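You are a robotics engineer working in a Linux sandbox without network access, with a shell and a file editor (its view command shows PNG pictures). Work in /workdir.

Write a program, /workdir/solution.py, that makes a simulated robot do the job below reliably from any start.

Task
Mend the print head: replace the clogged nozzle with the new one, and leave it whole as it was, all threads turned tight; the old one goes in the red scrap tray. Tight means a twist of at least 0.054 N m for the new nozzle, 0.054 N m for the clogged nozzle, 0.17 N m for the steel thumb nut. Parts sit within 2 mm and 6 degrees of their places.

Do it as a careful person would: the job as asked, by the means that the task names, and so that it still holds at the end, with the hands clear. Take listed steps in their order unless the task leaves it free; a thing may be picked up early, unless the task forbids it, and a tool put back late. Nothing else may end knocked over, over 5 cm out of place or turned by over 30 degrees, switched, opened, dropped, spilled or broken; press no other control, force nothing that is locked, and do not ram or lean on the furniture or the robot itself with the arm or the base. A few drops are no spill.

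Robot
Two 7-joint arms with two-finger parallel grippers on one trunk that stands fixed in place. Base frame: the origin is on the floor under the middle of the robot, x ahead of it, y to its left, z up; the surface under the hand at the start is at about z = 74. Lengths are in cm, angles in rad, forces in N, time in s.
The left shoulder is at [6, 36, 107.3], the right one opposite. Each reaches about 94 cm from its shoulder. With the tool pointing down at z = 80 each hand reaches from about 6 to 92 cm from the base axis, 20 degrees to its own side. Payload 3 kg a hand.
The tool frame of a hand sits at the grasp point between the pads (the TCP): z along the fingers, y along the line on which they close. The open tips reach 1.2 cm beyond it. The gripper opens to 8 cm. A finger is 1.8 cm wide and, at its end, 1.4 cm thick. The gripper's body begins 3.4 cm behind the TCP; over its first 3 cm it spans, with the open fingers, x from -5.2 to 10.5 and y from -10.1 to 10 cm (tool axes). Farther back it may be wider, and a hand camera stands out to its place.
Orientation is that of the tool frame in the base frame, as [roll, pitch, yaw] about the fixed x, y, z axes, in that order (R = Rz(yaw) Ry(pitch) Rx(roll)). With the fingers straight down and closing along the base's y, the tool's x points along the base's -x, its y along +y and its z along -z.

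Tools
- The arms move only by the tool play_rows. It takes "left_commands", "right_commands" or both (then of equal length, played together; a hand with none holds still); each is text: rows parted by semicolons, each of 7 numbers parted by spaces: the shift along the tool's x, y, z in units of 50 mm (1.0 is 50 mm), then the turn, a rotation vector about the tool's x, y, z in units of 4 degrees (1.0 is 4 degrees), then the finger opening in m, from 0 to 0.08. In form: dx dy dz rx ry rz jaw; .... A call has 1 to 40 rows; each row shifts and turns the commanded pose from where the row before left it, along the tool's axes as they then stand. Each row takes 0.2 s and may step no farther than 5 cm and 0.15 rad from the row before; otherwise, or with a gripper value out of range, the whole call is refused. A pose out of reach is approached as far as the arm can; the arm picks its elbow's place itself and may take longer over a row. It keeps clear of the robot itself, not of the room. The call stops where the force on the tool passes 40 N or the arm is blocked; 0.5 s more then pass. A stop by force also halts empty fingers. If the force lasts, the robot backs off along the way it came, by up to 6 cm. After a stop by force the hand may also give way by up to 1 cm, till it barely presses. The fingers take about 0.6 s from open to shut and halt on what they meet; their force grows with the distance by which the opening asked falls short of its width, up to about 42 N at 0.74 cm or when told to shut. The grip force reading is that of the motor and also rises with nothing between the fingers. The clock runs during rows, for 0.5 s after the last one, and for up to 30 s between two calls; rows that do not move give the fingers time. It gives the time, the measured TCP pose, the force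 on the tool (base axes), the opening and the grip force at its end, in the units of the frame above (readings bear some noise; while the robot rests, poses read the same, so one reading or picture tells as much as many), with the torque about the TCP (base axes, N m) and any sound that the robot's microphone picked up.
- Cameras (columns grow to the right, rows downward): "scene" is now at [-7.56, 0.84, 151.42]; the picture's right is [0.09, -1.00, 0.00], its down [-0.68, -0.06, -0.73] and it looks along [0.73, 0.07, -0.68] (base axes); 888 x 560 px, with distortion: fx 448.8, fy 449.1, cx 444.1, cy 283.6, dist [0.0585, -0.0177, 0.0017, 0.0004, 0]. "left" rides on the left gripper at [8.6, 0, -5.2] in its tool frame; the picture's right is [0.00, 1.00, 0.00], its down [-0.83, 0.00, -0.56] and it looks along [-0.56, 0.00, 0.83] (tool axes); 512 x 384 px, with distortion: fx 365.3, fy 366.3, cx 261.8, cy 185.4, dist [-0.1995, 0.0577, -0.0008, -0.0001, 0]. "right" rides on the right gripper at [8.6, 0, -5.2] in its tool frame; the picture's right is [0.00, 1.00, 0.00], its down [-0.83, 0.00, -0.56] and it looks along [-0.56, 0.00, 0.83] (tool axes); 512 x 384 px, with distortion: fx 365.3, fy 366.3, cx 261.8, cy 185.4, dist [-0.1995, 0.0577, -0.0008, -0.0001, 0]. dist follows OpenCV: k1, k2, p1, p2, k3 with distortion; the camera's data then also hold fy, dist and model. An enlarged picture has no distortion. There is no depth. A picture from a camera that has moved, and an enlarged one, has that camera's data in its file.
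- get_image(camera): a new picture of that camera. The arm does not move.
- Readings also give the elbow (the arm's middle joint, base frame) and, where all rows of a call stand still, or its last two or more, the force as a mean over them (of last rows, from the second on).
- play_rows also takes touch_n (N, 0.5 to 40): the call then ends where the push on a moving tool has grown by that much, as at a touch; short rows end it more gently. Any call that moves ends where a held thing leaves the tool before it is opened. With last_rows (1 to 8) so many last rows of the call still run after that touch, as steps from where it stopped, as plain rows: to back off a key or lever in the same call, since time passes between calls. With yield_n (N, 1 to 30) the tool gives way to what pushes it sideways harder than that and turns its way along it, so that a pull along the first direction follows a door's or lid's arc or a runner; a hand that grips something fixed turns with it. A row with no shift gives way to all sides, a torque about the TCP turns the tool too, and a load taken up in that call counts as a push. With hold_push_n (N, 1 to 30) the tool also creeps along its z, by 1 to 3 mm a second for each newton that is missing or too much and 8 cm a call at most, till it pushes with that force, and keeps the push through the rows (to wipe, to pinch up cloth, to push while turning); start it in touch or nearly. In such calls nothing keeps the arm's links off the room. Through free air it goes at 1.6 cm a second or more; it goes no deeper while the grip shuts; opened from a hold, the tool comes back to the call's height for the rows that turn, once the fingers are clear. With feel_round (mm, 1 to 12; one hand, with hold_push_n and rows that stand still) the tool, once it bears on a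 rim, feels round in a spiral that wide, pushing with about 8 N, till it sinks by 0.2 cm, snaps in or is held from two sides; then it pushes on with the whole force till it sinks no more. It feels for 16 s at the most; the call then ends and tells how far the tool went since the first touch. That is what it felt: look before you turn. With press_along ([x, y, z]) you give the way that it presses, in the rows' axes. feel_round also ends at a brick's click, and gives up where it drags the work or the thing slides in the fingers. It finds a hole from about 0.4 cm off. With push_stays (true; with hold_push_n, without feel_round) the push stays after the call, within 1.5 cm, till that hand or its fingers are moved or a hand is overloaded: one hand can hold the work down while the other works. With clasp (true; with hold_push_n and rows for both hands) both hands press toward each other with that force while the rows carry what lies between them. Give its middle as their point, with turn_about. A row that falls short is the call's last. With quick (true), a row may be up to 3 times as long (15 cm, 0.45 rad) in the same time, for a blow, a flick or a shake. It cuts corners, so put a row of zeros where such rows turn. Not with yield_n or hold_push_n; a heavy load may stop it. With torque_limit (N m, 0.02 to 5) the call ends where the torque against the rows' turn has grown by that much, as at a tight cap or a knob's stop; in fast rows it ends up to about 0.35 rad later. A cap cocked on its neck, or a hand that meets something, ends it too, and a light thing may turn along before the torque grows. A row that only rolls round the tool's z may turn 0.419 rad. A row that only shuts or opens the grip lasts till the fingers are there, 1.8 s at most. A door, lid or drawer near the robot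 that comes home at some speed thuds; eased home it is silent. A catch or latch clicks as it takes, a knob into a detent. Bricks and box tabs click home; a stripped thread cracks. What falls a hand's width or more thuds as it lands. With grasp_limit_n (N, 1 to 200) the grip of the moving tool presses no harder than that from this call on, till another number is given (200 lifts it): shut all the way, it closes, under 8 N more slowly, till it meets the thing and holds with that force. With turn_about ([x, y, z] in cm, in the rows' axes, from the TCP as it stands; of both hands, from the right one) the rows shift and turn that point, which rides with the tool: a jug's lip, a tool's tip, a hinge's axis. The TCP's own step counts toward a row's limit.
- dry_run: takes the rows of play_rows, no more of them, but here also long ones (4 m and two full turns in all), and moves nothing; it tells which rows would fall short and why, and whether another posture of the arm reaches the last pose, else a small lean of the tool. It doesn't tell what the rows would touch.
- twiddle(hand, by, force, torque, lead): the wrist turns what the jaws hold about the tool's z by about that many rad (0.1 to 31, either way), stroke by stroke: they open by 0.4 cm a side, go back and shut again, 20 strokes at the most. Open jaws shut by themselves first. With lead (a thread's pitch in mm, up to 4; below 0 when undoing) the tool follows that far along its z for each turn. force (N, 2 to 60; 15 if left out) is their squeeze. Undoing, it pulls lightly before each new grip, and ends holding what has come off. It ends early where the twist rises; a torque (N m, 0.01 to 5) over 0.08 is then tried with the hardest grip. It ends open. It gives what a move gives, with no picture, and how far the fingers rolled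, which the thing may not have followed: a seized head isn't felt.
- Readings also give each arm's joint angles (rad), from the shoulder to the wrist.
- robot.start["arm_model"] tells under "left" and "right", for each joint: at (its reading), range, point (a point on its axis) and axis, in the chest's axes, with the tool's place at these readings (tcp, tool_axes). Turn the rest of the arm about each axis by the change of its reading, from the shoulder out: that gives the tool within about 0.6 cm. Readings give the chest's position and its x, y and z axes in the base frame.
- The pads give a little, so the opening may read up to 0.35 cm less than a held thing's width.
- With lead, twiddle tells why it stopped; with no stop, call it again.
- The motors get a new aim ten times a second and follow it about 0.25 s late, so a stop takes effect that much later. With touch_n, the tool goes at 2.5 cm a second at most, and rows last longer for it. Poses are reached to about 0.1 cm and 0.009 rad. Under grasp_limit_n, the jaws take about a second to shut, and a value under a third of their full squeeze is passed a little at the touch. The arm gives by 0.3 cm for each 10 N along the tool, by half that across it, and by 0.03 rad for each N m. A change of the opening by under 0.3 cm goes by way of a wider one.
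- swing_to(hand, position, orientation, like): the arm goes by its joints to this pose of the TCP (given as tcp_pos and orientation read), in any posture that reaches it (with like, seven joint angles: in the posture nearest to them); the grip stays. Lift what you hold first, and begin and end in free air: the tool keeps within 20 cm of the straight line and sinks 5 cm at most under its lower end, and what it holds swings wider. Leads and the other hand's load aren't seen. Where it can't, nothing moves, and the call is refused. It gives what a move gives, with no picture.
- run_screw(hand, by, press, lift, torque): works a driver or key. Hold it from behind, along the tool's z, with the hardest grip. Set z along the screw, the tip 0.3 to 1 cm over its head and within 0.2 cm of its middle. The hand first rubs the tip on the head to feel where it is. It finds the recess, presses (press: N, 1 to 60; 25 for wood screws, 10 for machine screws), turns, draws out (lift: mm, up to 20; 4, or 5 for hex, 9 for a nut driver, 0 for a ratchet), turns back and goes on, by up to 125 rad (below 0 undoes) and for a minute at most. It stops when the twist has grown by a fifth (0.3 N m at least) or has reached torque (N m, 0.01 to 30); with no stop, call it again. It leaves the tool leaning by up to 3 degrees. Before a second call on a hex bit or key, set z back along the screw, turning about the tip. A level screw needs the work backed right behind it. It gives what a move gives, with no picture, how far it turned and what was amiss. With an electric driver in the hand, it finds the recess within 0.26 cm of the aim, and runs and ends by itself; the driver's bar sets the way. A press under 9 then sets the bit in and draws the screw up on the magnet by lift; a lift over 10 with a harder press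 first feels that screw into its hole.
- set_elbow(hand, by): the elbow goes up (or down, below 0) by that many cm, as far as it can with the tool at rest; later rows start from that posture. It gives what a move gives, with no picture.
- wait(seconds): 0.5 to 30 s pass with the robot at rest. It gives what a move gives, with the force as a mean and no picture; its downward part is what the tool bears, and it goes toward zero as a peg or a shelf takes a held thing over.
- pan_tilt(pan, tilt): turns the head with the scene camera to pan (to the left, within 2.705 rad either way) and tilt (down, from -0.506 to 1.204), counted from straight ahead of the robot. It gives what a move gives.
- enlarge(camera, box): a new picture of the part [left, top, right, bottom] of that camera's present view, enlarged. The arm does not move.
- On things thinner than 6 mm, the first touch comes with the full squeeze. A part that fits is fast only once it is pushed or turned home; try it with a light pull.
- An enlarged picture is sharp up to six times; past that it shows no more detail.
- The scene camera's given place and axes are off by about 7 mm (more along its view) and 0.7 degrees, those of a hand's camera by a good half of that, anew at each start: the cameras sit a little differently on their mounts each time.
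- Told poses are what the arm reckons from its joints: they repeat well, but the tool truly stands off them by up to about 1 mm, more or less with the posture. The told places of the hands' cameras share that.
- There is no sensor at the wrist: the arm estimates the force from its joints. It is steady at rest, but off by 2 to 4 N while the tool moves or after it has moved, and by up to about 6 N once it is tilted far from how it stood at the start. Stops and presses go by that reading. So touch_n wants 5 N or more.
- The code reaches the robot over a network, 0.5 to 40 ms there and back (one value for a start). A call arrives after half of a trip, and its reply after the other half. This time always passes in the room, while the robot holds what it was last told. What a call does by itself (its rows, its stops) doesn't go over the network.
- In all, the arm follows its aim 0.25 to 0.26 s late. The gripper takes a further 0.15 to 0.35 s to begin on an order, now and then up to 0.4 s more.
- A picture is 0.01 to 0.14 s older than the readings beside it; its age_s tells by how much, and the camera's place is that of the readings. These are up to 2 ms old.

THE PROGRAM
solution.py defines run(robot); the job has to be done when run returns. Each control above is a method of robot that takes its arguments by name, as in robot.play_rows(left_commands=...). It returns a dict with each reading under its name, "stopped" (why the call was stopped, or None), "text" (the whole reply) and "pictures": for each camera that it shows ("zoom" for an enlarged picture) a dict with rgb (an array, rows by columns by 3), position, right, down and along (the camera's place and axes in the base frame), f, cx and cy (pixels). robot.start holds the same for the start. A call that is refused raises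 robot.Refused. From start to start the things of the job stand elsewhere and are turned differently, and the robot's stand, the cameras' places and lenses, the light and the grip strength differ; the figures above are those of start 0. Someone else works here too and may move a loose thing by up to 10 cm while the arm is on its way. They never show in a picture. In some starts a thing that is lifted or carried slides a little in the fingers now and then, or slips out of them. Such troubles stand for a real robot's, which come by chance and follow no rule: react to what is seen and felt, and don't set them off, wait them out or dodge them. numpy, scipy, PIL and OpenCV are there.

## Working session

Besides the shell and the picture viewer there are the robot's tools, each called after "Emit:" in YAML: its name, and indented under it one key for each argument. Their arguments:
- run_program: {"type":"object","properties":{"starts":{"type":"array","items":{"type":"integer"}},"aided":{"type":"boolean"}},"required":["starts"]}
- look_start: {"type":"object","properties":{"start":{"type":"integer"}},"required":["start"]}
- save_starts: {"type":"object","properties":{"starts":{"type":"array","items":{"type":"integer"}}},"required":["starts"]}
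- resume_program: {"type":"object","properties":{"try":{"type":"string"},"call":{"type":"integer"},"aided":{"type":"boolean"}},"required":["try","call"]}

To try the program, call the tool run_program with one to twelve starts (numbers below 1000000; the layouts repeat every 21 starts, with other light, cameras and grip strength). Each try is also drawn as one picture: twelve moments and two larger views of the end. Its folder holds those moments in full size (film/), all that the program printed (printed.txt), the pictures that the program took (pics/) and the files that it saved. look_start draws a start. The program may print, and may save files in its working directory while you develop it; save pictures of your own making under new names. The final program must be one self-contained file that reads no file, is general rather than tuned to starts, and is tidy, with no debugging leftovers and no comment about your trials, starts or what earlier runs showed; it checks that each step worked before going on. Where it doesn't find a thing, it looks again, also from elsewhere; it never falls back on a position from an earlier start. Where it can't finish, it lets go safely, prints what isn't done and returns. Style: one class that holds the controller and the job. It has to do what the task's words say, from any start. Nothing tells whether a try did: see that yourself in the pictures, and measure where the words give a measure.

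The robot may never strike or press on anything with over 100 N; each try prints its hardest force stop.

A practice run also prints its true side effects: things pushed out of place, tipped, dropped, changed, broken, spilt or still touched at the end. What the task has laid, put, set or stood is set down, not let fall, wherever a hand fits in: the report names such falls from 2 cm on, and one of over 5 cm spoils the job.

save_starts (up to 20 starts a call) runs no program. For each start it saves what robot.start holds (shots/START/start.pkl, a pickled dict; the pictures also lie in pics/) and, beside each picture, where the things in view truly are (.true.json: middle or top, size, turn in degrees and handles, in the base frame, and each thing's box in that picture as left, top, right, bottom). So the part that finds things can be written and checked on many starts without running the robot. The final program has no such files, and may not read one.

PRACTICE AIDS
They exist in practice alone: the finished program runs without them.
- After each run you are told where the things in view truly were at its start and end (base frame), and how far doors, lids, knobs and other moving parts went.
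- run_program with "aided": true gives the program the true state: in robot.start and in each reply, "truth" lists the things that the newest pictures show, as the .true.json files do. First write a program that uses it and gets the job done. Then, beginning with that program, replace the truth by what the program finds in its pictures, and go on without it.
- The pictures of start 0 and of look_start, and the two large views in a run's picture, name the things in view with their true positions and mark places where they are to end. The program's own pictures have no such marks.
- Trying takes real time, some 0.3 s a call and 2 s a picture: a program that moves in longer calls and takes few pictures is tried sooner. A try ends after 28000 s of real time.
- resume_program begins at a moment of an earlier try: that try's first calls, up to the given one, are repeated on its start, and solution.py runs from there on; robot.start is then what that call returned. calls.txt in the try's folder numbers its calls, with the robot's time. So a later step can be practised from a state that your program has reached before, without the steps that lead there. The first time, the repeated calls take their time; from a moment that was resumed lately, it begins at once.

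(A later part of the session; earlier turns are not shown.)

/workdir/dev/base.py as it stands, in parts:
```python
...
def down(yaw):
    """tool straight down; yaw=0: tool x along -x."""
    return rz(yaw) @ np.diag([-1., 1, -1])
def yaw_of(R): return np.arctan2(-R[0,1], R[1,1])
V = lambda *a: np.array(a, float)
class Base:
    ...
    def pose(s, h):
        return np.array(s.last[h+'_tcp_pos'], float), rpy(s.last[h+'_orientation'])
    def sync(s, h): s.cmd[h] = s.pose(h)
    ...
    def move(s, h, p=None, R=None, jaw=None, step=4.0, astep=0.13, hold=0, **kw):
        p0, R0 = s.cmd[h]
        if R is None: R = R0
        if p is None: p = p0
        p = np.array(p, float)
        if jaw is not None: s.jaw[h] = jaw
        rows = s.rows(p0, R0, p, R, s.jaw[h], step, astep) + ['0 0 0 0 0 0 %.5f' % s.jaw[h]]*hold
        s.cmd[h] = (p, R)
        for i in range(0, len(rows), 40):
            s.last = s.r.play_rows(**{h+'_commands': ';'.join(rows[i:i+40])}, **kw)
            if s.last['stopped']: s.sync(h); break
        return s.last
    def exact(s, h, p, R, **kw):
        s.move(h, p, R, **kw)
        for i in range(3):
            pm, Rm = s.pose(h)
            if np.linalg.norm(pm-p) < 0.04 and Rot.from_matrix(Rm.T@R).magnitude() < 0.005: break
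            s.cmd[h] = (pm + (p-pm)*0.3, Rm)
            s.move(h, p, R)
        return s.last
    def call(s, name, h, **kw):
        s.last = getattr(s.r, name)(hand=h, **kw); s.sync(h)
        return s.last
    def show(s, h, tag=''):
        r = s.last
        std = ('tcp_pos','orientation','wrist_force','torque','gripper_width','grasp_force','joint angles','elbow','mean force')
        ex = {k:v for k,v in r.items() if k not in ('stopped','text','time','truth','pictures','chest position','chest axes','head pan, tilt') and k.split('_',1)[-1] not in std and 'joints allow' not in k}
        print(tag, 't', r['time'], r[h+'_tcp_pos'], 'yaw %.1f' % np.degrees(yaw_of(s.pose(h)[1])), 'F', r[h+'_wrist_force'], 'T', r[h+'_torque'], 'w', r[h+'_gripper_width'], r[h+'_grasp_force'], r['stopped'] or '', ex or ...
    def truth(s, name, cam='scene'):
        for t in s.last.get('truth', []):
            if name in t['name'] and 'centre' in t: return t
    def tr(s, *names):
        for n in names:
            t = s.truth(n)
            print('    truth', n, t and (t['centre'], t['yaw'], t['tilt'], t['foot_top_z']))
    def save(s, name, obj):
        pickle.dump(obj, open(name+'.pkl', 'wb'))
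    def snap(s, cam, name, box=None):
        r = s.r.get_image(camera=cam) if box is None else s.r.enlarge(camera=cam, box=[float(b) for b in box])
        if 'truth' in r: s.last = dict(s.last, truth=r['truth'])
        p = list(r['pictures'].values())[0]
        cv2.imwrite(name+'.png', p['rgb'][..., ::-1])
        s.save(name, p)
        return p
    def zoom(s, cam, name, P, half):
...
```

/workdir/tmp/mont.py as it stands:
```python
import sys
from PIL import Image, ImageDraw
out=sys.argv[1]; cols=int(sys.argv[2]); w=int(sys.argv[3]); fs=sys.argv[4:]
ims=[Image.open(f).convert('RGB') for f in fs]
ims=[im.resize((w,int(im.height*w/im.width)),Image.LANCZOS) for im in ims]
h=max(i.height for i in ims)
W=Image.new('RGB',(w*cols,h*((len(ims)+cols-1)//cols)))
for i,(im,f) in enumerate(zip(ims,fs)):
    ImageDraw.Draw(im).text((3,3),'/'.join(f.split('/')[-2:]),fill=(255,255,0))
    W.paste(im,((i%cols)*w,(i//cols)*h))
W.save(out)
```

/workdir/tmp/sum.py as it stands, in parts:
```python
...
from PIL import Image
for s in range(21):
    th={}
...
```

View /workdir/tmp/m.png

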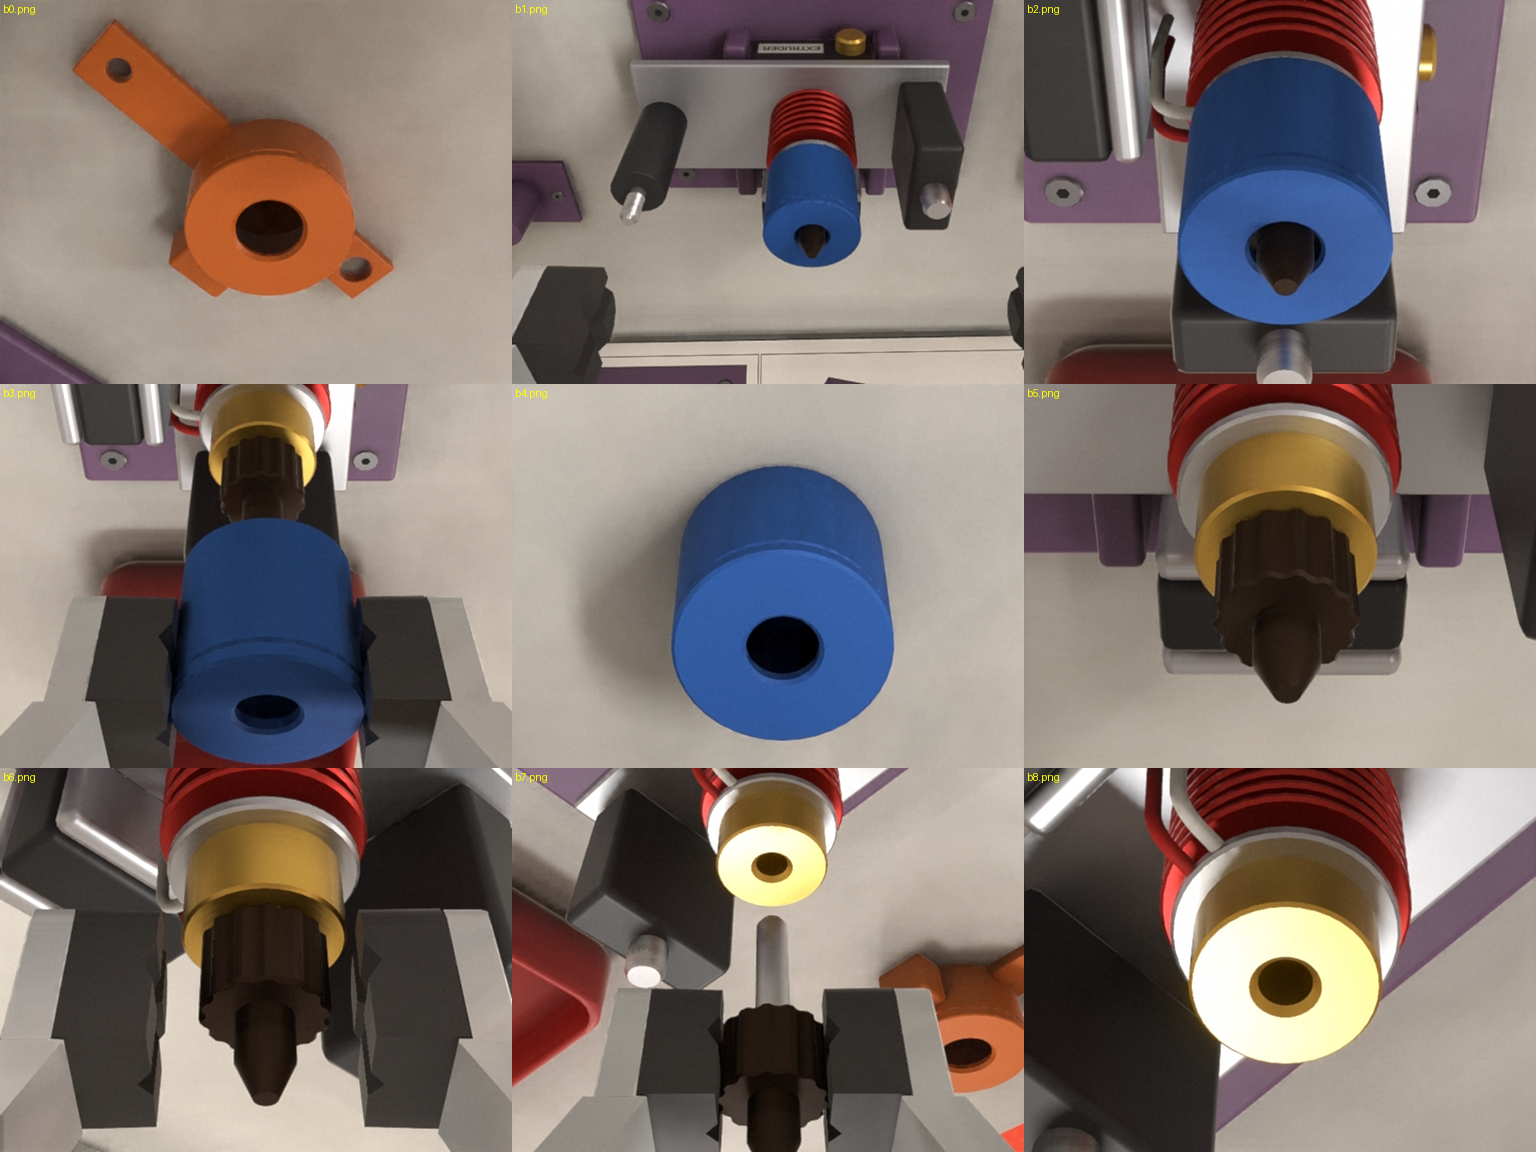

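```bash
cd /workdir; python3 - <<'E'
s=open('dev/base.py').read()
s=s.replace("r['stopped'] or '', ex or '')","(r['stopped'] or '')[:70], {k:v for k,v in ex.items() if not k.startswith('stopped')} or '')")
open('dev/base.py','w').write(s)
E
cat > dev/e7.py <<'E'
def ry(a): return Rot.from_euler('y', a).as_matrix()
def run(robot):
    b = Base(robot); h='right'; D=np.radians
    C = V(76,-4,0)
    R = down(D(33))@ry(D(-25))
    b.move(h, V(74,0,88), down(D(33))); b.move(h, V(76,10,84), R); b.show(h)
    b.move(h, V(76,10,79)); b.move(h, V(76,10,76.5), touch_n=5); b.show(h); b.tr('clogged')
    b.move(h, jaw=0.035); b.move(h, V(74,9,86)); b.show(h); b.snap(h,'b0'); b.tr('clogged')
    P = V(71.4,-13.8,0)
    b.move(h, V(70,0,88), down(0)); b.move(h, P+V(0,0,88));
    b.exact(h, P+V(0,0,84), down(D(90)), jaw=0.04); b.zoom(h,'b1', P+V(0,0,76), 3)
    b.exact(h, P+V(0,0,84), down(D(130)), jaw=0.04)
    b.exact(h, P+V(0,0,77.3), down(D(130)), step=1); b.zoom(h,'b2', P+V(0,0,76), 3)
    b.move(h, jaw=0, grasp_limit_n=15); b.show(h); b.tr('new')
    b.move(h, P+V(0,0,86), step=2); b.exact(h, C+V(0,0,84.5), down(D(135))); b.zoom(h,'b3', C+V(0,0,82), 3.5); b.tr('new')
    b.move(h, C+V(0,0,81), touch_n=5); b.show(h); b.tr('new')
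    z = b.pose(h)[0][2]
    for i in range(20):
        b.exact(h, C+V(0,0,z), down(D(135)), astep=0.3)
        b.move(h, jaw=0, grasp_limit_n=8)
        b.move(h, C+V(0,0,z-0.08), down(D(45)), astep=0.2)
        t=b.truth('new'); r=b.last
        print(i, r[h+'_tcp_pos'], '%.1f'%np.degrees(yaw_of(b.pose(h)[1])), r[h+'_wrist_force'], r[h+'_torque'][2], r[h+'_gripper_width'], t and (t['yaw'], t['foot_top_z'][0]), r.get('heard',''))
        z = max(z-0.025, 81.7)
        b.move(h, jaw=0.023)
E
cat dev/base.py dev/e7.py > solution.py
```

```text
(no output)
```

Emit:
resume_program:
  try: "runs/010_start3"
  call: 402
  aided: true

```text
start 3: the program ran to its end; ended at 730 s after 168 calls; force stops 1, the hardest at 40 N; side effects: none; picture: runs/011_start3/film.png
truly, at the start (base frame, cm): cooling duct middle [76.4, -4.8, 81.2], turned -90.0 degrees; new nozzle middle [71.4, -13.8, 76.0], turned 158.0 degrees; silicone heater cover middle [76.0, -4.0, 80.7], turned -90.0 degrees; steel thumb nut middle [76.0, -9.0, 81.5], turned -90.0 degrees; clogged nozzle middle [76.0, -4.0, 80.4], turned -90.0 degrees; red scrap tray top [77.0, 11.5, 74.4], turned -90.0 degrees; printed plant pot middle [65.0, -34.0, 76.4], turned -90.0 degrees; printed impeller middle [65.0, -43.0, 75.3], turned -70.0 degrees; shipping label middle [84.2, -39.3, 81.5], turned -45.0 degrees; red scrap tray middle [77.0, 11.5, 75.2], turned -90.0 degrees; label feeder middle [86.1, -37.4, 77.7], turned -45.0 degrees
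truly, at the end (base frame, cm): cooling duct middle [63.4, -0.6, 75.0], turned -86.0 degrees; new nozzle middle [68.1, -5.0, 74.8], turned 147.0 degrees; silicone heater cover middle [64.9, -14.9, 75.1], turned 180.0 degrees; steel thumb nut middle [64.0, -9.0, 74.9], turned -135.0 degrees; clogged nozzle middle [75.1, 9.1, 75.1], turned 118.0 degrees; red scrap tray top [77.0, 11.5, 74.4], turned -90.0 degrees; red scrap tray middle [77.0, 11.5, 75.2], turned -90.0 degrees; leaflet middle [102.3, -1.4, 87.3], turned -88.0 degrees; printed plant pot middle [65.0, -34.0, 76.4], turned -90.0 degrees; label feeder middle [86.1, -37.4, 77.7], turned -45.0 degrees; printed impeller middle [65.0, -43.0, 75.3], turned -70.0 degrees
truly, parts that move: small shipping carton left bottom flap turns from 90 (shut) to 0 (open) degrees: 0 at the start, 0 to 0 on the way, 0 at the end; small shipping carton left wall turns from 90 (shut) to 0 (open) degrees: 2 at the start, 2 to 2 on the way, 2 at the end
 t 515.2 [75.95, 10.02, 84.01] yaw 32.9 F [2.0, -1.0, -0.3] T [-0.05, -0.08, 0.02] w 1.42 23.8  
 t 517.8 [76.0, 10.02, 77.13] yaw 32.9 F [3.8, -1.1, -2.7] T [0.07, 0.21, 0.27] w 1.42 23.8 stopped in row 1 (right hand): the force on the tool changed by as muc 
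    truth clogged None
 t 520.0 [74.0, 8.93, 85.99] yaw 32.9 F [3.8, 0.3, -3.2] T [-0.03, 0.32, 0.04] w 3.5 0.0  
    truth clogged ([75.1, 9.1, 75.2], 123.0, 90, [74.3, 76.0])
 t 539.4 [71.52, -13.77, 77.79] yaw 130.2 F [-4.0, -2.3, 16.0] T [0.7, -0.93, 0.04] w 1.4 11.9  {'stops so far': '1, the hardest at 40 N'}
    truth new ([71.4, -13.7, 76.0], 158.0, 2, [74.0, 78.0])
    truth new ([68.1, -5.0, 74.8], 147.0, 90, [74.0, 75.5])
 t 546.3 [76.0, -4.02, 81.72] yaw 135.1 F [0.4, -1.3, -2.5] T [0.11, 0.08, 0.16] w 0.0 8.2 stopped in row 1 (right hand): the force on the tool changed by as muc {'stops so far': '1, the hardest at 40 N'}
    truth new ([68.1, -5.0, 74.8], 147.0, 90, [74.0, 75.5])
0 [76.02, -3.96, 81.72] 44.7 [3.0, 0.7, -1.1] -0.08 0.0 (147.0, 74.0) 
1 [76.05, -3.98, 81.72] 44.6 [2.6, 0.5, 0.1] -0.05 0.0 (147.0, 74.0) 
2 [75.96, -4.0, 81.63] 44.9 [-0.7, -1.5, 1.4] -0.04 1.93 (147.0, 74.0) 
3 [75.98, -4.01, 81.58] 44.9 [-2.0, -1.3, -1.1] 0.02 1.93 (147.0, 74.0) 
4 [75.97, -4.01, 81.61] 44.8 [1.2, -1.7, -2.4] 0.04 1.93 (147.0, 74.0) 
5 [75.96, -4.03, 81.63] 45.1 [1.4, -0.2, -1.0] -0.22 1.93 (147.0, 74.0) 
6 [75.93, -4.02, 81.6] 44.9 [-3.4, 0.9, 0.5] 0.02 1.93 (147.0, 74.0) 
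7 [76.0, -3.97, 81.59] 45.1 [-1.5, 0.2, 0.1] 0.05 1.93 (147.0, 74.0) 
8 [75.96, -3.98, 81.74] 45.0 [0.2, 2.1, 2.6] -0.02 0.0 (147.0, 74.0) 
9 [75.95, -4.05, 81.73] 44.6 [2.5, 0.4, 0.8] -0.11 0.0 (147.0, 74.0) 
10 [75.93, -4.04, 81.61] 44.8 [2.5, 1.7, 1.6] -0.05 1.93 (147.0, 74.0) 
11 [76.0, -3.95, 81.72] 44.9 [1.6, 2.0, 1.5] 0.07 0.0 (147.0, 74.0) 
12 [75.91, -4.04, 81.72] 44.5 [-0.9, -0.4, 1.7] 0.0 0.0 (147.0, 74.0) 
13 [76.03, -4.01, 81.73] 44.5 [0.1, 0.7, 0.9] -0.08 0.0 (147.0, 74.0) 
14 [75.96, -4.03, 81.65] 44.7 [-1.5, -1.8, -0.5] 0.0 1.93 (147.0, 74.0) 
15 [76.04, -3.92, 81.75] 44.3 [2.6, 0.8, 2.2] -0.03 0.0 (147.0, 74.0) 
16 [76.03, -3.9, 81.89] 72.7 [1.5, -0.3, -1.2] -0.12 1.43 (147.0, 74.0) 
17 [75.93, -4.03, 81.64] 45.0 [0.7, -0.9, 0.1] -0.1 1.93 (147.0, 74.0) 
18 [75.98, -3.98, 81.71] 44.4 [3.6, -0.4, -0.1] -0.12 0.0 (147.0, 74.0) 
19 [76.07, -4.03, 81.7] 45.0 [0.5, 0.5, -0.5] -0.01 0.0 (147.0, 74.0)
```

```bash
cd /workdir; d=$(ls -d runs/* | tail -1); cd $d; tail -1 calls.txt; cut -c1-170 printed.txt | head -12; python3 ../../tmp/mont.py ../../tmp/m.png 4 400 b?.png
```

```text
570 729.8 s play_rows
 t 515.2 [75.95, 10.02, 84.01] yaw 32.9 F [2.0, -1.0, -0.3] T [-0.05, -0.08, 0.02] w 1.42 23.8  
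 t 517.8 [76.0, 10.02, 77.13] yaw 32.9 F [3.8, -1.1, -2.7] T [0.07, 0.21, 0.27] w 1.42 23.8 stopped in row 1 (right hand): the force on the tool changed by as muc 
    truth clogged None
 t 520.0 [74.0, 8.93, 85.99] yaw 32.9 F [3.8, 0.3, -3.2] T [-0.03, 0.32, 0.04] w 3.5 0.0  
    truth clogged ([75.1, 9.1, 75.2], 123.0, 90, [74.3, 76.0])
 t 539.4 [71.52, -13.77, 77.79] yaw 130.2 F [-4.0, -2.3, 16.0] T [0.7, -0.93, 0.04] w 1.4 11.9  {'stops so far': '1, the hardest at 40 N'}
    truth new ([71.4, -13.7, 76.0], 158.0, 2, [74.0, 78.0])
    truth new ([68.1, -5.0, 74.8], 147.0, 90, [74.0, 75.5])
 t 546.3 [76.0, -4.02, 81.72] yaw 135.1 F [0.4, -1.3, -2.5] T [0.11, 0.08, 0.16] w 0.0 8.2 stopped in row 1 (right hand): the force on the tool changed by as muc {'stops 
    truth new ([68.1, -5.0, 74.8], 147.0, 90, [74.0, 75.5])
0 [76.02, -3.96, 81.72] 44.7 [3.0, 0.7, -1.1] -0.08 0.0 (147.0, 74.0) 
1 [76.05, -3.98, 81.72] 44.6 [2.6, 0.5, 0.1] -0.05 0.0 (147.0, 74.0) 
```

View /workdir/tmp/m.png

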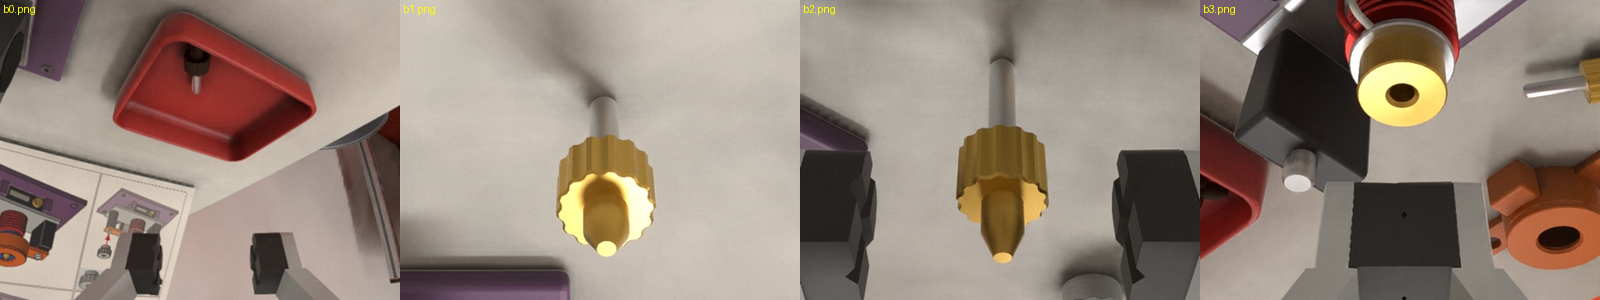

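```bash
cd /workdir; cat > dev/e8.py <<'E'
def run(robot):
    b = Base(robot); h='right'; D=np.radians
    b.move('left', V(45,45,108))
    cam = robot.start['pictures']['scene']['position']
    P = V(62,-2,112)
    d = (P+V(0,0,5)-cam); d/=np.linalg.norm(d)
    up = V(0,0,1)-d*d[2]; up/=np.linalg.norm(up); side=np.cross(up,d)
    # tool z pointing to the left, seen along y and along x
    for name,R in (('a', np.c_[np.cross(d,side), d, side]), ('b', np.c_[-d, np.cross(side,-d), side]), ('c', np.c_[np.cross(-d,side), -d, side])):
        try:
            b.call('swing_to', h, position=list(P), orientation=list(Rot.from_matrix(R).as_euler('xyz'))); b.show(h)
            b.zoom('scene', name, P-5*R[:,2], 22)
            b.save(name+'_pose', b.pose(h))
        except robot.Refused as e: print(e)
E
cat dev/base.py dev/e8.py > solution.py
```

```text
(no output)
```

Emit:
run_program:
  starts: [3]

```text
start 3: the program ran to its end; ended at 11 s after 7 calls; force stops 0; side effects: none; picture: runs/012_start3/film.png
truly, at the start (base frame, cm): cooling duct middle [76.4, -4.8, 81.2], turned -90.0 degrees; new nozzle middle [71.4, -13.8, 76.0], turned 158.0 degrees; silicone heater cover middle [76.0, -4.0, 80.7], turned -90.0 degrees; steel thumb nut middle [76.0, -9.0, 81.5], turned -90.0 degrees; clogged nozzle middle [76.0, -4.0, 80.4], turned -90.0 degrees; red scrap tray top [77.0, 11.5, 74.4], turned -90.0 degrees; printed plant pot middle [65.0, -34.0, 76.4], turned -90.0 degrees; printed impeller middle [65.0, -43.0, 75.3], turned -70.0 degrees; shipping label middle [84.2, -39.3, 81.5], turned -45.0 degrees; red scrap tray middle [77.0, 11.5, 75.2], turned -90.0 degrees; label feeder middle [86.1, -37.4, 77.7], turned -45.0 degrees
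truly, at the end (base frame, cm): cooling duct middle [76.4, -4.8, 81.2], turned -90.0 degrees; new nozzle middle [71.4, -13.8, 76.0], turned 158.0 degrees; silicone heater cover middle [76.0, -4.0, 80.7], turned -90.0 degrees; steel thumb nut middle [76.0, -9.0, 81.5], turned -90.0 degrees; clogged nozzle middle [76.0, -4.0, 80.4], turned -90.0 degrees; red scrap tray top [77.0, 11.5, 74.4], turned -90.0 degrees; red scrap tray middle [77.0, 11.5, 75.2], turned -90.0 degrees
 t 5.1 [61.97, -2.04, 112.03] yaw -91.5 F [-2.2, -1.6, 0.2] T [-0.04, -0.25, -0.21] w 8.0 0.1  
 t 8.0 [61.98, -1.96, 111.99] yaw -91.4 F [-0.3, -0.6, 1.1] T [-0.12, -0.32, 0.18] w 8.0 0.1  
 t 10.9 [62.01, -1.99, 111.99] yaw 88.6 F [-2.2, -0.3, -0.2] T [0.21, -0.25, -0.07] w 8.0 0.1
```

```bash
cd /workdir; d=$(ls -d runs/* | tail -1); cd $d; cat > ../../tmp/grid.py <<'E'
import pickle,cv2,numpy as np,os
for n,ax in (('a',0),('b',1),('c',0)):
    if not os.path.exists(n+'.pkl'): continue
    p=pickle.load(open(n+'.pkl','rb')); t,R=pickle.load(open(n+'_pose.pkl','rb'))
    im=np.ascontiguousarray(p['rgb'][...,::-1])
    def pr(q):
        d=t+R@q-p['position']; return (int(p['cx']+p['f']*(d@p['right'])/(d@p['along'])), int(p['cy']+p['f']*(d@p['down'])/(d@p['along'])))
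    for a in range(-12,13,2):
        for z in range(-20,3,2):
            q=np.zeros(3); q[ax]=a; q[2]=z
            cv2.circle(im,pr(q),2 if a and z else 3,(0,255,0) if a and z else (0,0,255),-1)
    cv2.imwrite(n+'_g.png',im)
E
python3 ../../tmp/grid.py; python3 ../../tmp/mont.py ../../tmp/m.png 2 888 ?_g.png
```

```text
(no output)
```

View /workdir/tmp/m.png

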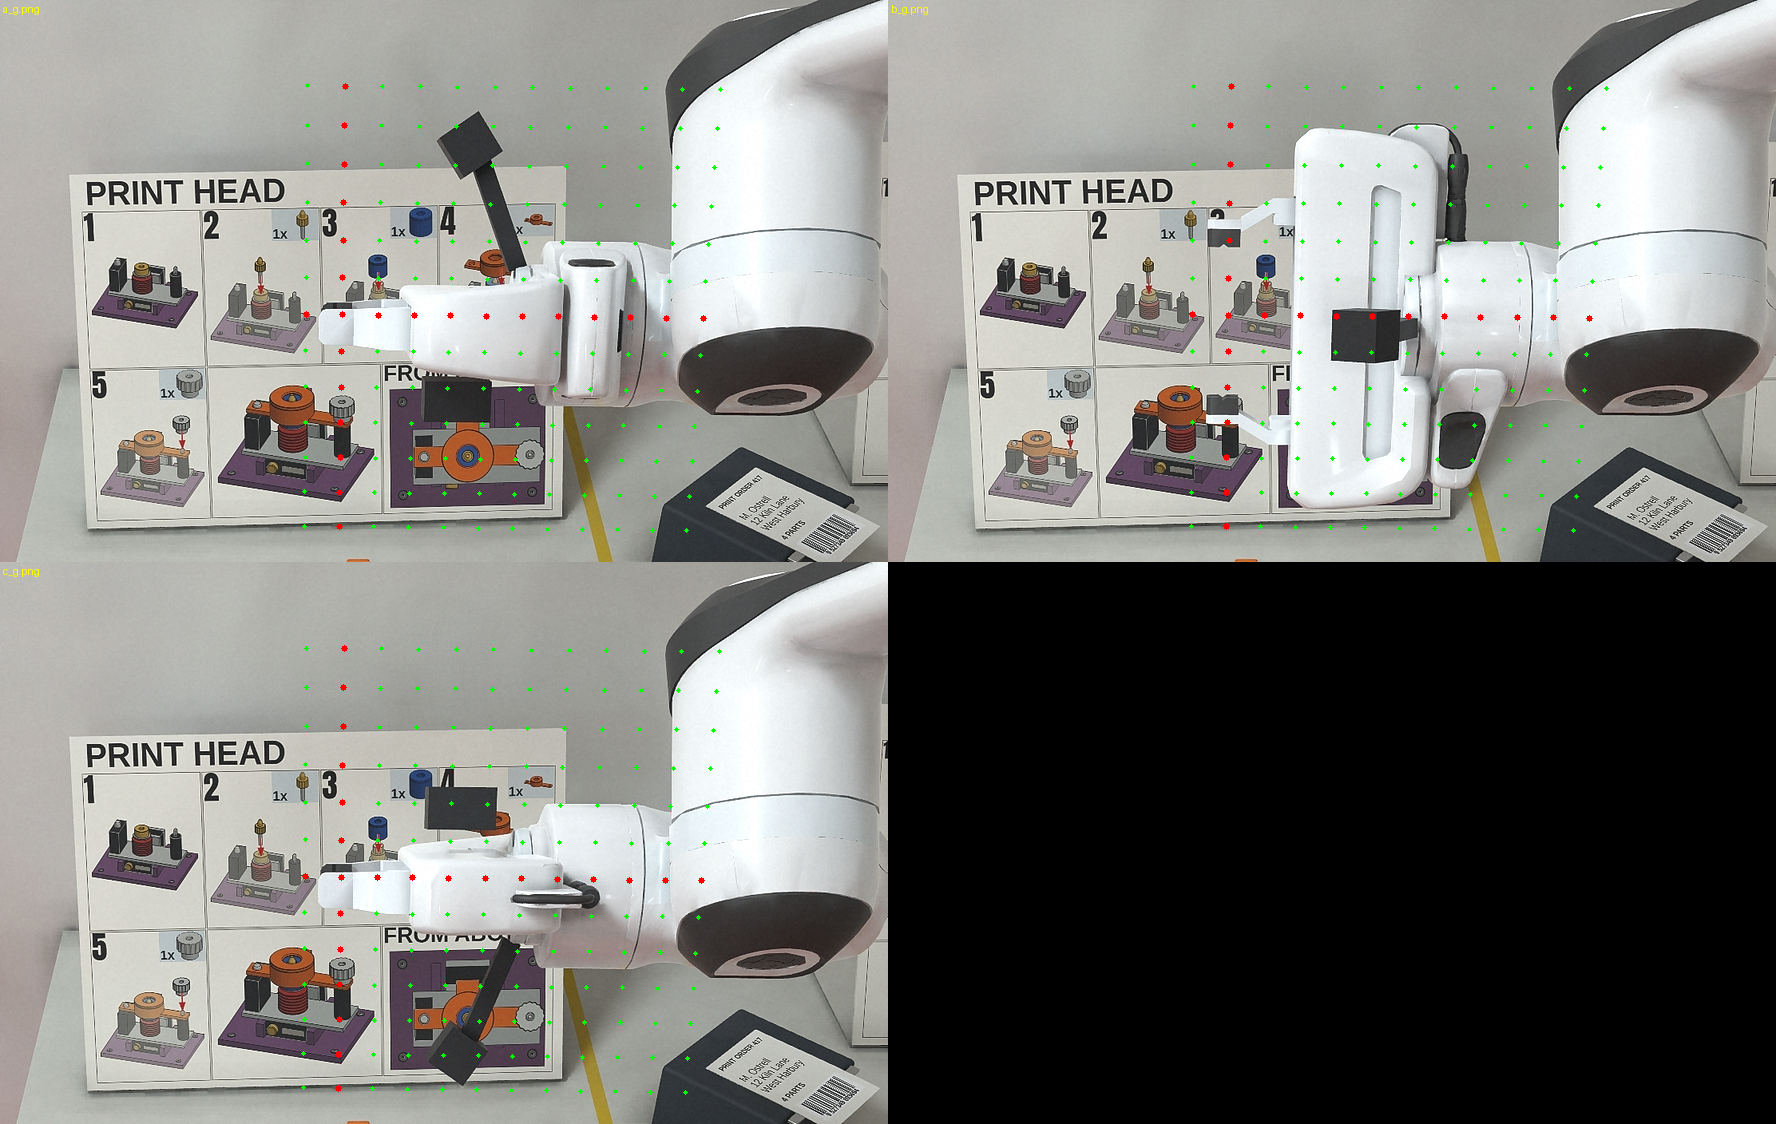

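```bash
cd /workdir; python3 - <<'E'
s=open('dev/base.py').read()
s=s.replace("if s.last['stopped']: s.sync(h); break","if s.last['stopped']:\n                s.sync(h)\n                if 'touch_n' not in kw and 'torque_limit' not in kw: print('STOP', s.last['time'], s.last['stopped'][:90])\n                break")
open('dev/base.py','w').write(s)
s=open('dev/e7.py').read()
s=s.replace("down(D(130))","down(D(90))").replace("range(20)","range(21)")
open('dev/e7.py','w').write(s)
E
cat dev/base.py dev/e7.py > solution.py
```

```text
(no output)
```

Emit:
resume_program:
  try: "runs/010_start3"
  call: 402
  aided: true

```text
start 3: the program ran to its end; ended at 731 s after 170 calls; force stops 0; side effects: none; picture: runs/013_start3/film.png
truly, at the start (base frame, cm): cooling duct middle [76.4, -4.8, 81.2], turned -90.0 degrees; new nozzle middle [71.4, -13.8, 76.0], turned 158.0 degrees; silicone heater cover middle [76.0, -4.0, 80.7], turned -90.0 degrees; steel thumb nut middle [76.0, -9.0, 81.5], turned -90.0 degrees; clogged nozzle middle [76.0, -4.0, 80.4], turned -90.0 degrees; red scrap tray top [77.0, 11.5, 74.4], turned -90.0 degrees; printed plant pot middle [65.0, -34.0, 76.4], turned -90.0 degrees; printed impeller middle [65.0, -43.0, 75.3], turned -70.0 degrees; shipping label middle [84.2, -39.3, 81.5], turned -45.0 degrees; red scrap tray middle [77.0, 11.5, 75.2], turned -90.0 degrees; label feeder middle [86.1, -37.4, 77.7], turned -45.0 degrees
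truly, at the end (base frame, cm): cooling duct middle [63.4, -0.6, 75.0], turned -86.0 degrees; new nozzle middle [76.0, -4.0, 80.4], turned -68.0 degrees; silicone heater cover middle [64.9, -14.9, 75.1], turned 180.0 degrees; steel thumb nut middle [64.0, -9.0, 74.9], turned -135.0 degrees; clogged nozzle middle [74.8, 9.4, 75.1], turned 125.0 degrees; red scrap tray top [77.1, 11.5, 74.4], turned -90.0 degrees; red scrap tray middle [77.1, 11.5, 75.2], turned -90.0 degrees; leaflet middle [102.3, -1.4, 87.3], turned -88.0 degrees; printed plant pot middle [65.0, -34.0, 76.4], turned -90.0 degrees; label feeder middle [86.1, -37.4, 77.7], turned -45.0 degrees; printed impeller middle [65.0, -43.0, 75.3], turned -70.0 degrees
truly, parts that move: small shipping carton left wall turns from 90 (shut) to 0 (open) degrees: 2 at the start, 2 to 2 on the way, 2 at the end; small shipping carton left bottom flap turns from 90 (shut) to 0 (open) degrees: 0 at the start, 0 to 0 on the way, 0 at the end
 t 515.2 [75.96, 10.05, 84.08] yaw 33.0 F [2.0, -1.3, -0.2] T [-0.02, -0.08, 0.0] w 1.42 23.4  
 t 517.8 [75.99, 10.04, 77.11] yaw 33.0 F [3.7, -1.1, -1.9] T [0.02, 0.18, 0.27] w 1.42 23.7 stopped in row 1 (right hand): the force on the tool changed by as muc 
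    truth clogged ([76.3, 10.2, 76.3], 73.0, 26, [74.0, 78.5])
 t 520.0 [73.93, 8.84, 85.91] yaw 33.0 F [3.5, -0.6, -3.5] T [0.07, 0.34, 0.09] w 3.5 0.0  
    truth clogged ([74.8, 9.4, 75.2], 125.0, 90, [74.1, 76.2])
 t 538.1 [71.39, -13.84, 77.23] yaw 90.3 F [1.2, 1.3, -3.9] T [-0.17, 0.04, 0.0] w 1.43 11.9  
    truth new ([71.4, -13.8, 76.0], 158.0, 1, [74.0, 78.0])
    truth new ([76.0, -3.9, 83.2], -157.0, 1, [81.2, 85.2])
 t 545.7 [76.02, -4.01, 82.01] yaw 135.0 F [0.1, -0.9, -1.7] T [0.04, 0.09, 0.19] w 1.42 12.2 stopped in row 1 (right hand): the force on the tool changed by as muc 
    truth new ([76.0, -4.0, 80.8], -157.0, 0, [78.8, 82.8])
0 [75.95, -4.03, 82.01] 45.1 [-2.8, -0.1, 0.2] 0.04 1.44 (113.0, 78.8) 
1 [75.97, -4.02, 81.98] 44.9 [-2.9, -0.9, 0.6] 0.03 1.43 (22.0, 78.8) 
2 [75.99, -3.97, 81.89] 45.1 [2.2, -0.1, -1.2] 0.16 1.43 (-68.0, 78.7) 
3 [75.97, -3.99, 81.89] 44.7 [0.9, -0.8, -0.4] -0.01 1.43 (-158.0, 78.7) 
4 [75.97, -4.0, 81.93] 44.6 [0.4, 0.1, 3.4] 0.0 1.46 (112.0, 78.7) 
5 [75.96, -3.99, 81.94] 44.5 [0.6, -0.1, 1.1] -0.09 1.42 (21.0, 78.7) 
6 [75.96, -4.01, 81.8] 44.4 [-3.5, 0.7, 0.9] 0.04 1.46 (-68.0, 78.6) 
7 [75.95, -4.03, 81.75] 44.4 [-1.8, -2.5, -1.4] 0.04 1.43 (-159.0, 78.6) 
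8 [75.93, -4.03, 81.76] 44.8 [-1.7, -1.1, -0.9] 0.04 1.44 (111.0, 78.6) 
9 [76.02, -3.95, 81.74] 44.5 [2.9, 0.2, 0.0] 0.04 1.44 (20.0, 78.6) 
10 [76.01, -3.97, 81.73] 44.7 [0.4, -0.3, 1.5] -0.04 1.44 (-69.0, 78.5) 
11 [76.03, -3.93, 81.73] 44.7 [6.0, 0.7, 1.0] -0.01 1.42 (-159.0, 78.5) 
12 [75.99, -4.0, 81.73] 44.5 [-3.3, -1.2, 0.6] -0.01 1.46 (113.0, 78.5) 
13 [76.0, -3.97, 81.62] 44.8 [-0.5, 0.8, 0.0] 0.19 1.93 (112.0, 78.5) 
14 [75.99, -3.98, 81.61] 45.0 [2.4, 0.0, -1.4] -0.12 1.93 (112.0, 78.5) 
15 [75.96, -4.01, 81.64] 45.1 [0.9, 0.6, 0.7] -0.07 1.93 (112.0, 78.5) 
16 [75.98, -3.99, 81.71] 44.6 [1.3, 2.0, 1.2] -0.2 1.44 (22.0, 78.5) 
17 [75.97, -4.01, 81.66] 44.4 [2.2, 2.1, -2.0] 0.1 1.93 (22.0, 78.5) 
18 [75.98, -4.0, 81.65] 44.9 [1.0, 0.3, 0.5] -0.04 1.93 (22.0, 78.5) 
19 [75.99, -3.99, 81.73] 44.6 [0.4, 1.0, -0.1] 0.02 1.46 (-68.0, 78.4) 
20 [75.97, -3.98, 81.64] 45.1 [3.1, 2.3, -1.2] -0.16 1.93 (-68.0, 78.4)
```

```bash
cd /workdir; d=$(ls -d runs/* | tail -1); cd $d; tail -1 calls.txt; cut -c1-170 printed.txt | sed -n 6,14p
```

```text
572 731.1 s play_rows
 t 538.1 [71.39, -13.84, 77.23] yaw 90.3 F [1.2, 1.3, -3.9] T [-0.17, 0.04, 0.0] w 1.43 11.9  
    truth new ([71.4, -13.8, 76.0], 158.0, 1, [74.0, 78.0])
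    truth new ([76.0, -3.9, 83.2], -157.0, 1, [81.2, 85.2])
 t 545.7 [76.02, -4.01, 82.01] yaw 135.0 F [0.1, -0.9, -1.7] T [0.04, 0.09, 0.19] w 1.42 12.2 stopped in row 1 (right hand): the force on the tool changed by as muc 
    truth new ([76.0, -4.0, 80.8], -157.0, 0, [78.8, 82.8])
0 [75.95, -4.03, 82.01] 45.1 [-2.8, -0.1, 0.2] 0.04 1.44 (113.0, 78.8) 
1 [75.97, -4.02, 81.98] 44.9 [-2.9, -0.9, 0.6] 0.03 1.43 (22.0, 78.8) 
2 [75.99, -3.97, 81.89] 45.1 [2.2, -0.1, -1.2] 0.16 1.43 (-68.0, 78.7) 
3 [75.97, -3.99, 81.89] 44.7 [0.9, -0.8, -0.4] -0.01 1.43 (-158.0, 78.7) 
```

```bash
cd /workdir; cat > dev/e9.py <<'E'
def run(robot):
    b = Base(robot); h='right'; D=np.radians
    C = V(76,-4,0); z=81.87
    def log(tag):
        t=b.truth('new'); r=b.last
        print(tag, 'cmd %.1f'%np.degrees(yaw_of(b.cmd[h][1])), '%.1f'%np.degrees(yaw_of(b.pose(h)[1])), 'T', r[h+'_torque'][2], 'w', r[h+'_gripper_width'], r[h+'_grasp_force'], t and (t['yaw'], t['foot_top_z'][0]), r.get('heard',''), (r['stopped'] or '')[:60])
    b.move(h, jaw=0.023)
    for f in (8,8,8,8,12,18,26,42):
        b.exact(h, C+V(0,0,z), down(D(135)), astep=0.3)
        b.move(h, jaw=0, grasp_limit_n=f); log('shut %d'%f)
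        for a in ((130,90,45) if f==8 else (134,132,128,120)):
            b.move(h, R=down(D(a)), astep=0.1); log('   ')
        b.move(h, jaw=0.023); log('open')
E
cat dev/base.py dev/e9.py > solution.py
```

```text
(no output)
```

Emit:
resume_program:
  try: "runs/013_start3"
  call: 572
  aided: true

```text
start 3: the program ran to its end; ended at 810 s after 73 calls; force stops 0; side effects: none; picture: runs/014_start3/film.png
truly, at the start (base frame, cm): cooling duct middle [76.4, -4.8, 81.2], turned -90.0 degrees; new nozzle middle [71.4, -13.8, 76.0], turned 158.0 degrees; silicone heater cover middle [76.0, -4.0, 80.7], turned -90.0 degrees; steel thumb nut middle [76.0, -9.0, 81.5], turned -90.0 degrees; clogged nozzle middle [76.0, -4.0, 80.4], turned -90.0 degrees; red scrap tray top [77.0, 11.5, 74.4], turned -90.0 degrees; printed plant pot middle [65.0, -34.0, 76.4], turned -90.0 degrees; printed impeller middle [65.0, -43.0, 75.3], turned -70.0 degrees; shipping label middle [84.2, -39.3, 81.5], turned -45.0 degrees; red scrap tray middle [77.0, 11.5, 75.2], turned -90.0 degrees; label feeder middle [86.1, -37.4, 77.7], turned -45.0 degrees
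truly, at the end (base frame, cm): cooling duct middle [63.4, -0.6, 75.0], turned -86.0 degrees; new nozzle middle [76.0, -4.0, 80.4], turned -146.0 degrees; silicone heater cover middle [64.9, -14.9, 75.1], turned 180.0 degrees; steel thumb nut middle [64.0, -9.0, 74.9], turned -135.0 degrees; clogged nozzle middle [74.8, 9.4, 75.1], turned 125.0 degrees; red scrap tray top [77.1, 11.5, 74.4], turned -90.0 degrees; red scrap tray middle [77.1, 11.5, 75.2], turned -90.0 degrees; leaflet middle [102.3, -1.4, 87.3], turned -88.0 degrees; printed plant pot middle [65.0, -34.0, 76.4], turned -90.0 degrees; label feeder middle [86.1, -37.4, 77.7], turned -45.0 degrees; shipping label middle [84.2, -39.3, 81.5], turned -45.0 degrees; printed impeller middle [65.0, -43.0, 75.3], turned -70.0 degrees
truly, parts that move: small shipping carton left wall turns from 90 (shut) to 0 (open) degrees: 2 at the start, 2 to 2 on the way, 2 at the end; small shipping carton left bottom flap turns from 90 (shut) to 0 (open) degrees: 0 at the start, 0 to 0 on the way, 0 at the end
shut 8 cmd 135.0 135.2 T -0.08 w 1.42 10.5 (-139.0, 78.4)  
    cmd 130.0 130.3 T -0.09 w 1.44 8.4 (-139.0, 78.4)  
    cmd 90.0 90.5 T -0.18 w 1.44 8.3 (-139.0, 78.4)  
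    cmd 45.0 45.0 T -0.05 w 1.43 7.7 (-139.0, 78.4)  
open cmd 45.0 45.6 T -0.08 w 2.33 0.0 (-139.0, 78.4)  
shut 8 cmd 135.0 135.2 T 0.03 w 1.45 5.6 (-139.0, 78.4)  
    cmd 130.0 130.4 T 0.04 w 1.46 5.8 (-139.0, 78.4)  
    cmd 90.0 90.3 T -0.05 w 1.45 5.3 (-139.0, 78.4)  
    cmd 45.0 45.4 T 0.05 w 1.45 5.8 (-139.0, 78.4)  
open cmd 45.0 45.4 T -0.01 w 2.26 0.2 (-139.0, 78.4)  
shut 8 cmd 135.0 135.2 T 0.0 w 1.43 9.4 (-139.0, 78.4)  
    cmd 130.0 130.3 T -0.04 w 1.43 9.5 (-139.0, 78.4)  
    cmd 90.0 90.1 T -0.05 w 1.43 9.8 (-140.0, 78.4)  
    cmd 45.0 44.9 T -0.13 w 1.42 9.4 (-140.0, 78.4)  
open cmd 45.0 45.0 T -0.13 w 2.32 0.0 (-140.0, 78.4)  
shut 8 cmd 135.0 135.1 T 0.03 w 1.45 5.5 (-140.0, 78.4)  
    cmd 130.0 129.9 T -0.06 w 1.46 5.6 (-140.0, 78.4)  
    cmd 90.0 90.0 T 0.0 w 1.45 5.1 (-140.0, 78.4)  
    cmd 45.0 44.8 T 0.01 w 1.45 5.5 (-140.0, 78.4)  
open cmd 45.0 44.8 T -0.02 w 2.26 0.1 (-140.0, 78.4)  
shut 12 cmd 135.0 135.0 T -0.12 w 1.42 10.3 (-140.0, 78.4)  
    cmd 134.0 134.0 T -0.12 w 1.42 10.8 (-140.0, 78.4)  
    cmd 132.0 131.9 T -0.11 w 1.43 11.0 (-140.0, 78.4)  
    cmd 128.0 128.0 T 0.0 w 1.43 10.7 (-140.0, 78.4)  
    cmd 120.0 120.1 T -0.14 w 1.43 10.1 (-140.0, 78.4)  
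open cmd 120.0 120.0 T -0.1 w 2.33 0.1 (-140.0, 78.4)  
shut 18 cmd 135.0 134.9 T -0.07 w 1.4 15.2 (-140.0, 78.4)  
    cmd 134.0 134.0 T 0.0 w 1.42 15.7 (-140.0, 78.4)  
    cmd 132.0 132.0 T -0.01 w 1.42 15.7 (-140.0, 78.4)  
    cmd 128.0 128.3 T -0.09 w 1.42 15.6 (-140.0, 78.4)  
    cmd 120.0 120.0 T -0.01 w 1.42 15.5 (-140.0, 78.4)  
open cmd 120.0 120.0 T -0.11 w 2.32 0.1 (-140.0, 78.4)  
shut 26 cmd 135.0 135.0 T -0.03 w 1.37 23.7 (-140.0, 78.4)  
    cmd 134.0 134.1 T 0.0 w 1.37 23.4 (-141.0, 78.4)  
    cmd 132.0 132.1 T -0.01 w 1.37 24.0 (-143.0, 78.4)  
    cmd 128.0 128.2 T 0.05 w 1.38 23.7 (-146.0, 78.4)  
    cmd 120.0 120.0 T -0.02 w 1.39 23.9 (-146.0, 78.4)  
open cmd 120.0 120.0 T -0.07 w 2.28 0.1 (-146.0, 78.4)  
shut 42 cmd 135.0 134.6 T -0.15 w 1.37 39.8 (-146.0, 78.4)  
    cmd 134.0 134.2 T 0.05 w 1.37 40.6 (-146.0, 78.4)  
    cmd 132.0 132.4 T 0.09 w 1.37 40.0 (-146.0, 78.4)  
    cmd 128.0 128.1 T 0.02 w 1.34 39.6 (-146.0, 78.4)  
    cmd 120.0 119.7 T -0.04 w 1.34 40.6 (-146.0, 78.4)  
open cmd 120.0 119.7 T -0.04 w 2.35 0.0 (-146.0, 78.4)
```

```bash
cd /workdir; cat > dev/e10.py <<'E'
def run(robot):
    b = Base(robot); h='right'; D=np.radians
    C = V(76,-4,0); z=81.87
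    def log(tag):
        t=b.truth('new'); r=b.last
        print(tag, 't', r['time'], '%.1f'%np.degrees(yaw_of(b.pose(h)[1])), 'z', r[h+'_tcp_pos'][2], 'T', r[h+'_torque'][2], 'w', r[h+'_gripper_width'], r[h+'_grasp_force'], t and (t['yaw'], t['foot_top_z'][0]), r.get('heard',''), r.get('fingers rolled',''), r.get('strokes',''), (r['stopped'] or '')[:160])
    log('begin')
    def loosen():
        b.exact(h, C+V(0,0,z), down(D(75)), astep=0.3, jaw=0.023)
        b.move(h, jaw=0, grasp_limit_n=200); b.move(h, R=down(D(135))); log('loosened')
    for tq in (0.06, 0.12, 0.3):
        loosen()
        b.call('twiddle', h, by=1.6, force=15, torque=tq, lead=1.0); log('twiddle %.2f'%tq)
    print(b.last['text'][-400:])
    for tq in (0.05, 0.1, 0.15, 0.2, 0.3):
        loosen()
        b.move(h, R=down(D(40)), astep=0.03, torque_limit=tq); log('limit %.2f'%tq)
E
cat dev/base.py dev/e10.py > solution.py
```

```text
(no output)
```

Emit:
resume_program:
  try: "runs/013_start3"
  call: 572
  aided: true

```text
start 3: the program ran to its end; ended at 861 s after 59 calls; force stops 0; side effects: head nozzle is still touched; picture: runs/015_start3/film.png
truly, at the start (base frame, cm): cooling duct middle [76.4, -4.8, 81.2], turned -90.0 degrees; new nozzle middle [71.4, -13.8, 76.0], turned 158.0 degrees; silicone heater cover middle [76.0, -4.0, 80.7], turned -90.0 degrees; steel thumb nut middle [76.0, -9.0, 81.5], turned -90.0 degrees; clogged nozzle middle [76.0, -4.0, 80.4], turned -90.0 degrees; red scrap tray top [77.0, 11.5, 74.4], turned -90.0 degrees; printed plant pot middle [65.0, -34.0, 76.4], turned -90.0 degrees; printed impeller middle [65.0, -43.0, 75.3], turned -70.0 degrees; shipping label middle [84.2, -39.3, 81.5], turned -45.0 degrees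; red scrap tray middle [77.0, 11.5, 75.2], turned -90.0 degrees; label feeder middle [86.1, -37.4, 77.7], turned -45.0 degrees
truly, at the end (base frame, cm): cooling duct middle [63.4, -0.6, 75.0], turned -86.0 degrees; new nozzle middle [76.0, -4.0, 80.4], turned -146.0 degrees; silicone heater cover middle [64.9, -14.9, 75.1], turned 180.0 degrees; steel thumb nut middle [64.0, -9.0, 74.9], turned -135.0 degrees; clogged nozzle middle [74.8, 9.4, 75.1], turned 125.0 degrees; red scrap tray top [77.1, 11.5, 74.4], turned -90.0 degrees; red scrap tray middle [77.1, 11.5, 75.2], turned -90.0 degrees; leaflet middle [102.3, -1.4, 87.3], turned -88.0 degrees; printed plant pot middle [65.0, -34.0, 76.4], turned -90.0 degrees; label feeder middle [86.1, -37.4, 77.7], turned -45.0 degrees; printed impeller middle [65.0, -43.0, 75.3], turned -70.0 degrees
begin t 730.1 116.9 z 81.78 T -0.16 w 2.34 0.0 (-139.0, 78.4)    
loosened t 736.8 135.2 z 81.87 T -0.1 w 1.34 39.3 (-78.0, 78.4)    
twiddle 0.06 t 750.8 116.5 z 81.84 T 0.02 w 2.32 0.1 (-134.0, 78.4)  0.733 2 the twist at the wrist rose to the torque asked for
loosened t 757.6 135.0 z 81.98 T -0.05 w 1.37 40.2 (-73.0, 78.4)    
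twiddle 0.12 t 765.3 43.1 z 81.95 T -0.13 w 2.3 0.0 (-146.0, 78.4)  1.606 2 
loosened t 771.8 134.7 z 81.89 T 0.0 w 1.37 39.7 (-86.0, 78.4)    
twiddle 0.30 t 779.4 43.3 z 81.84 T -0.06 w 2.32 0.0 (-146.0, 78.4)  1.606 2 
, -2.4]
right_mean force: [0.94, -0.53, -2.22]
right_torque: [-0.1, 0.05, -0.06]
right_gripper_width: 2.32
right_grasp_force: 0.0
right_joint angles: [0.36, 1.035, 0.11, 1.114, -0.11, 0.997, -0.281]
right_elbow: [35.0, -24.1, 116.39]
chest position: [-0.02, -0.01, 107.3]
chest axes: [[1.0, 0.0, 0.0], [0.0, 1.0, 0.0], [0.0, 0.0, 1.0]]
head pan, tilt: [-0.009, 0.717]
fingers rolled: 1.606
strokes: 2
loosened t 785.9 135.1 z 81.81 T -0.06 w 1.37 39.6 (-85.0, 78.4)    
limit 0.05 t 787.5 128.3 z 81.81 T 0.05 w 1.37 40.1 (-92.0, 78.4)    stopped in row 5 (right hand): the torque grew by the amount asked; the commanded pose is now the measured one
loosened t 794.4 135.2 z 81.85 T -0.09 w 1.37 40.2 (-44.0, 78.4)    
limit 0.10 t 806.5 52.0 z 81.82 T 0.03 w 1.37 39.7 (-127.0, 78.4)    stopped in row 10 (right hand): the torque grew by the amount asked; the commanded pose is now the measured one
loosened t 812.8 135.2 z 81.88 T 0.11 w 1.37 40.2 (-66.0, 78.4)    
limit 0.15 t 822.3 64.9 z 81.86 T -0.01 w 1.37 39.4 (-136.0, 78.4)    stopped in row 3 (right hand): the torque grew by the amount asked; the commanded pose is now the measured one
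loosened t 829.1 135.0 z 81.89 T -0.08 w 1.37 40.3 (-68.0, 78.4)    
limit 0.20 t 842.1 39.6 z 81.89 T -0.04 w 1.34 40.1 (-146.0, 78.4)    
loosened t 848.8 134.7 z 81.81 T -0.08 w 1.37 40.1 (-71.0, 78.4)    
limit 0.30 t 861.4 39.7 z 81.85 T -0.03 w 1.34 40.4 (-146.0, 78.4)
```

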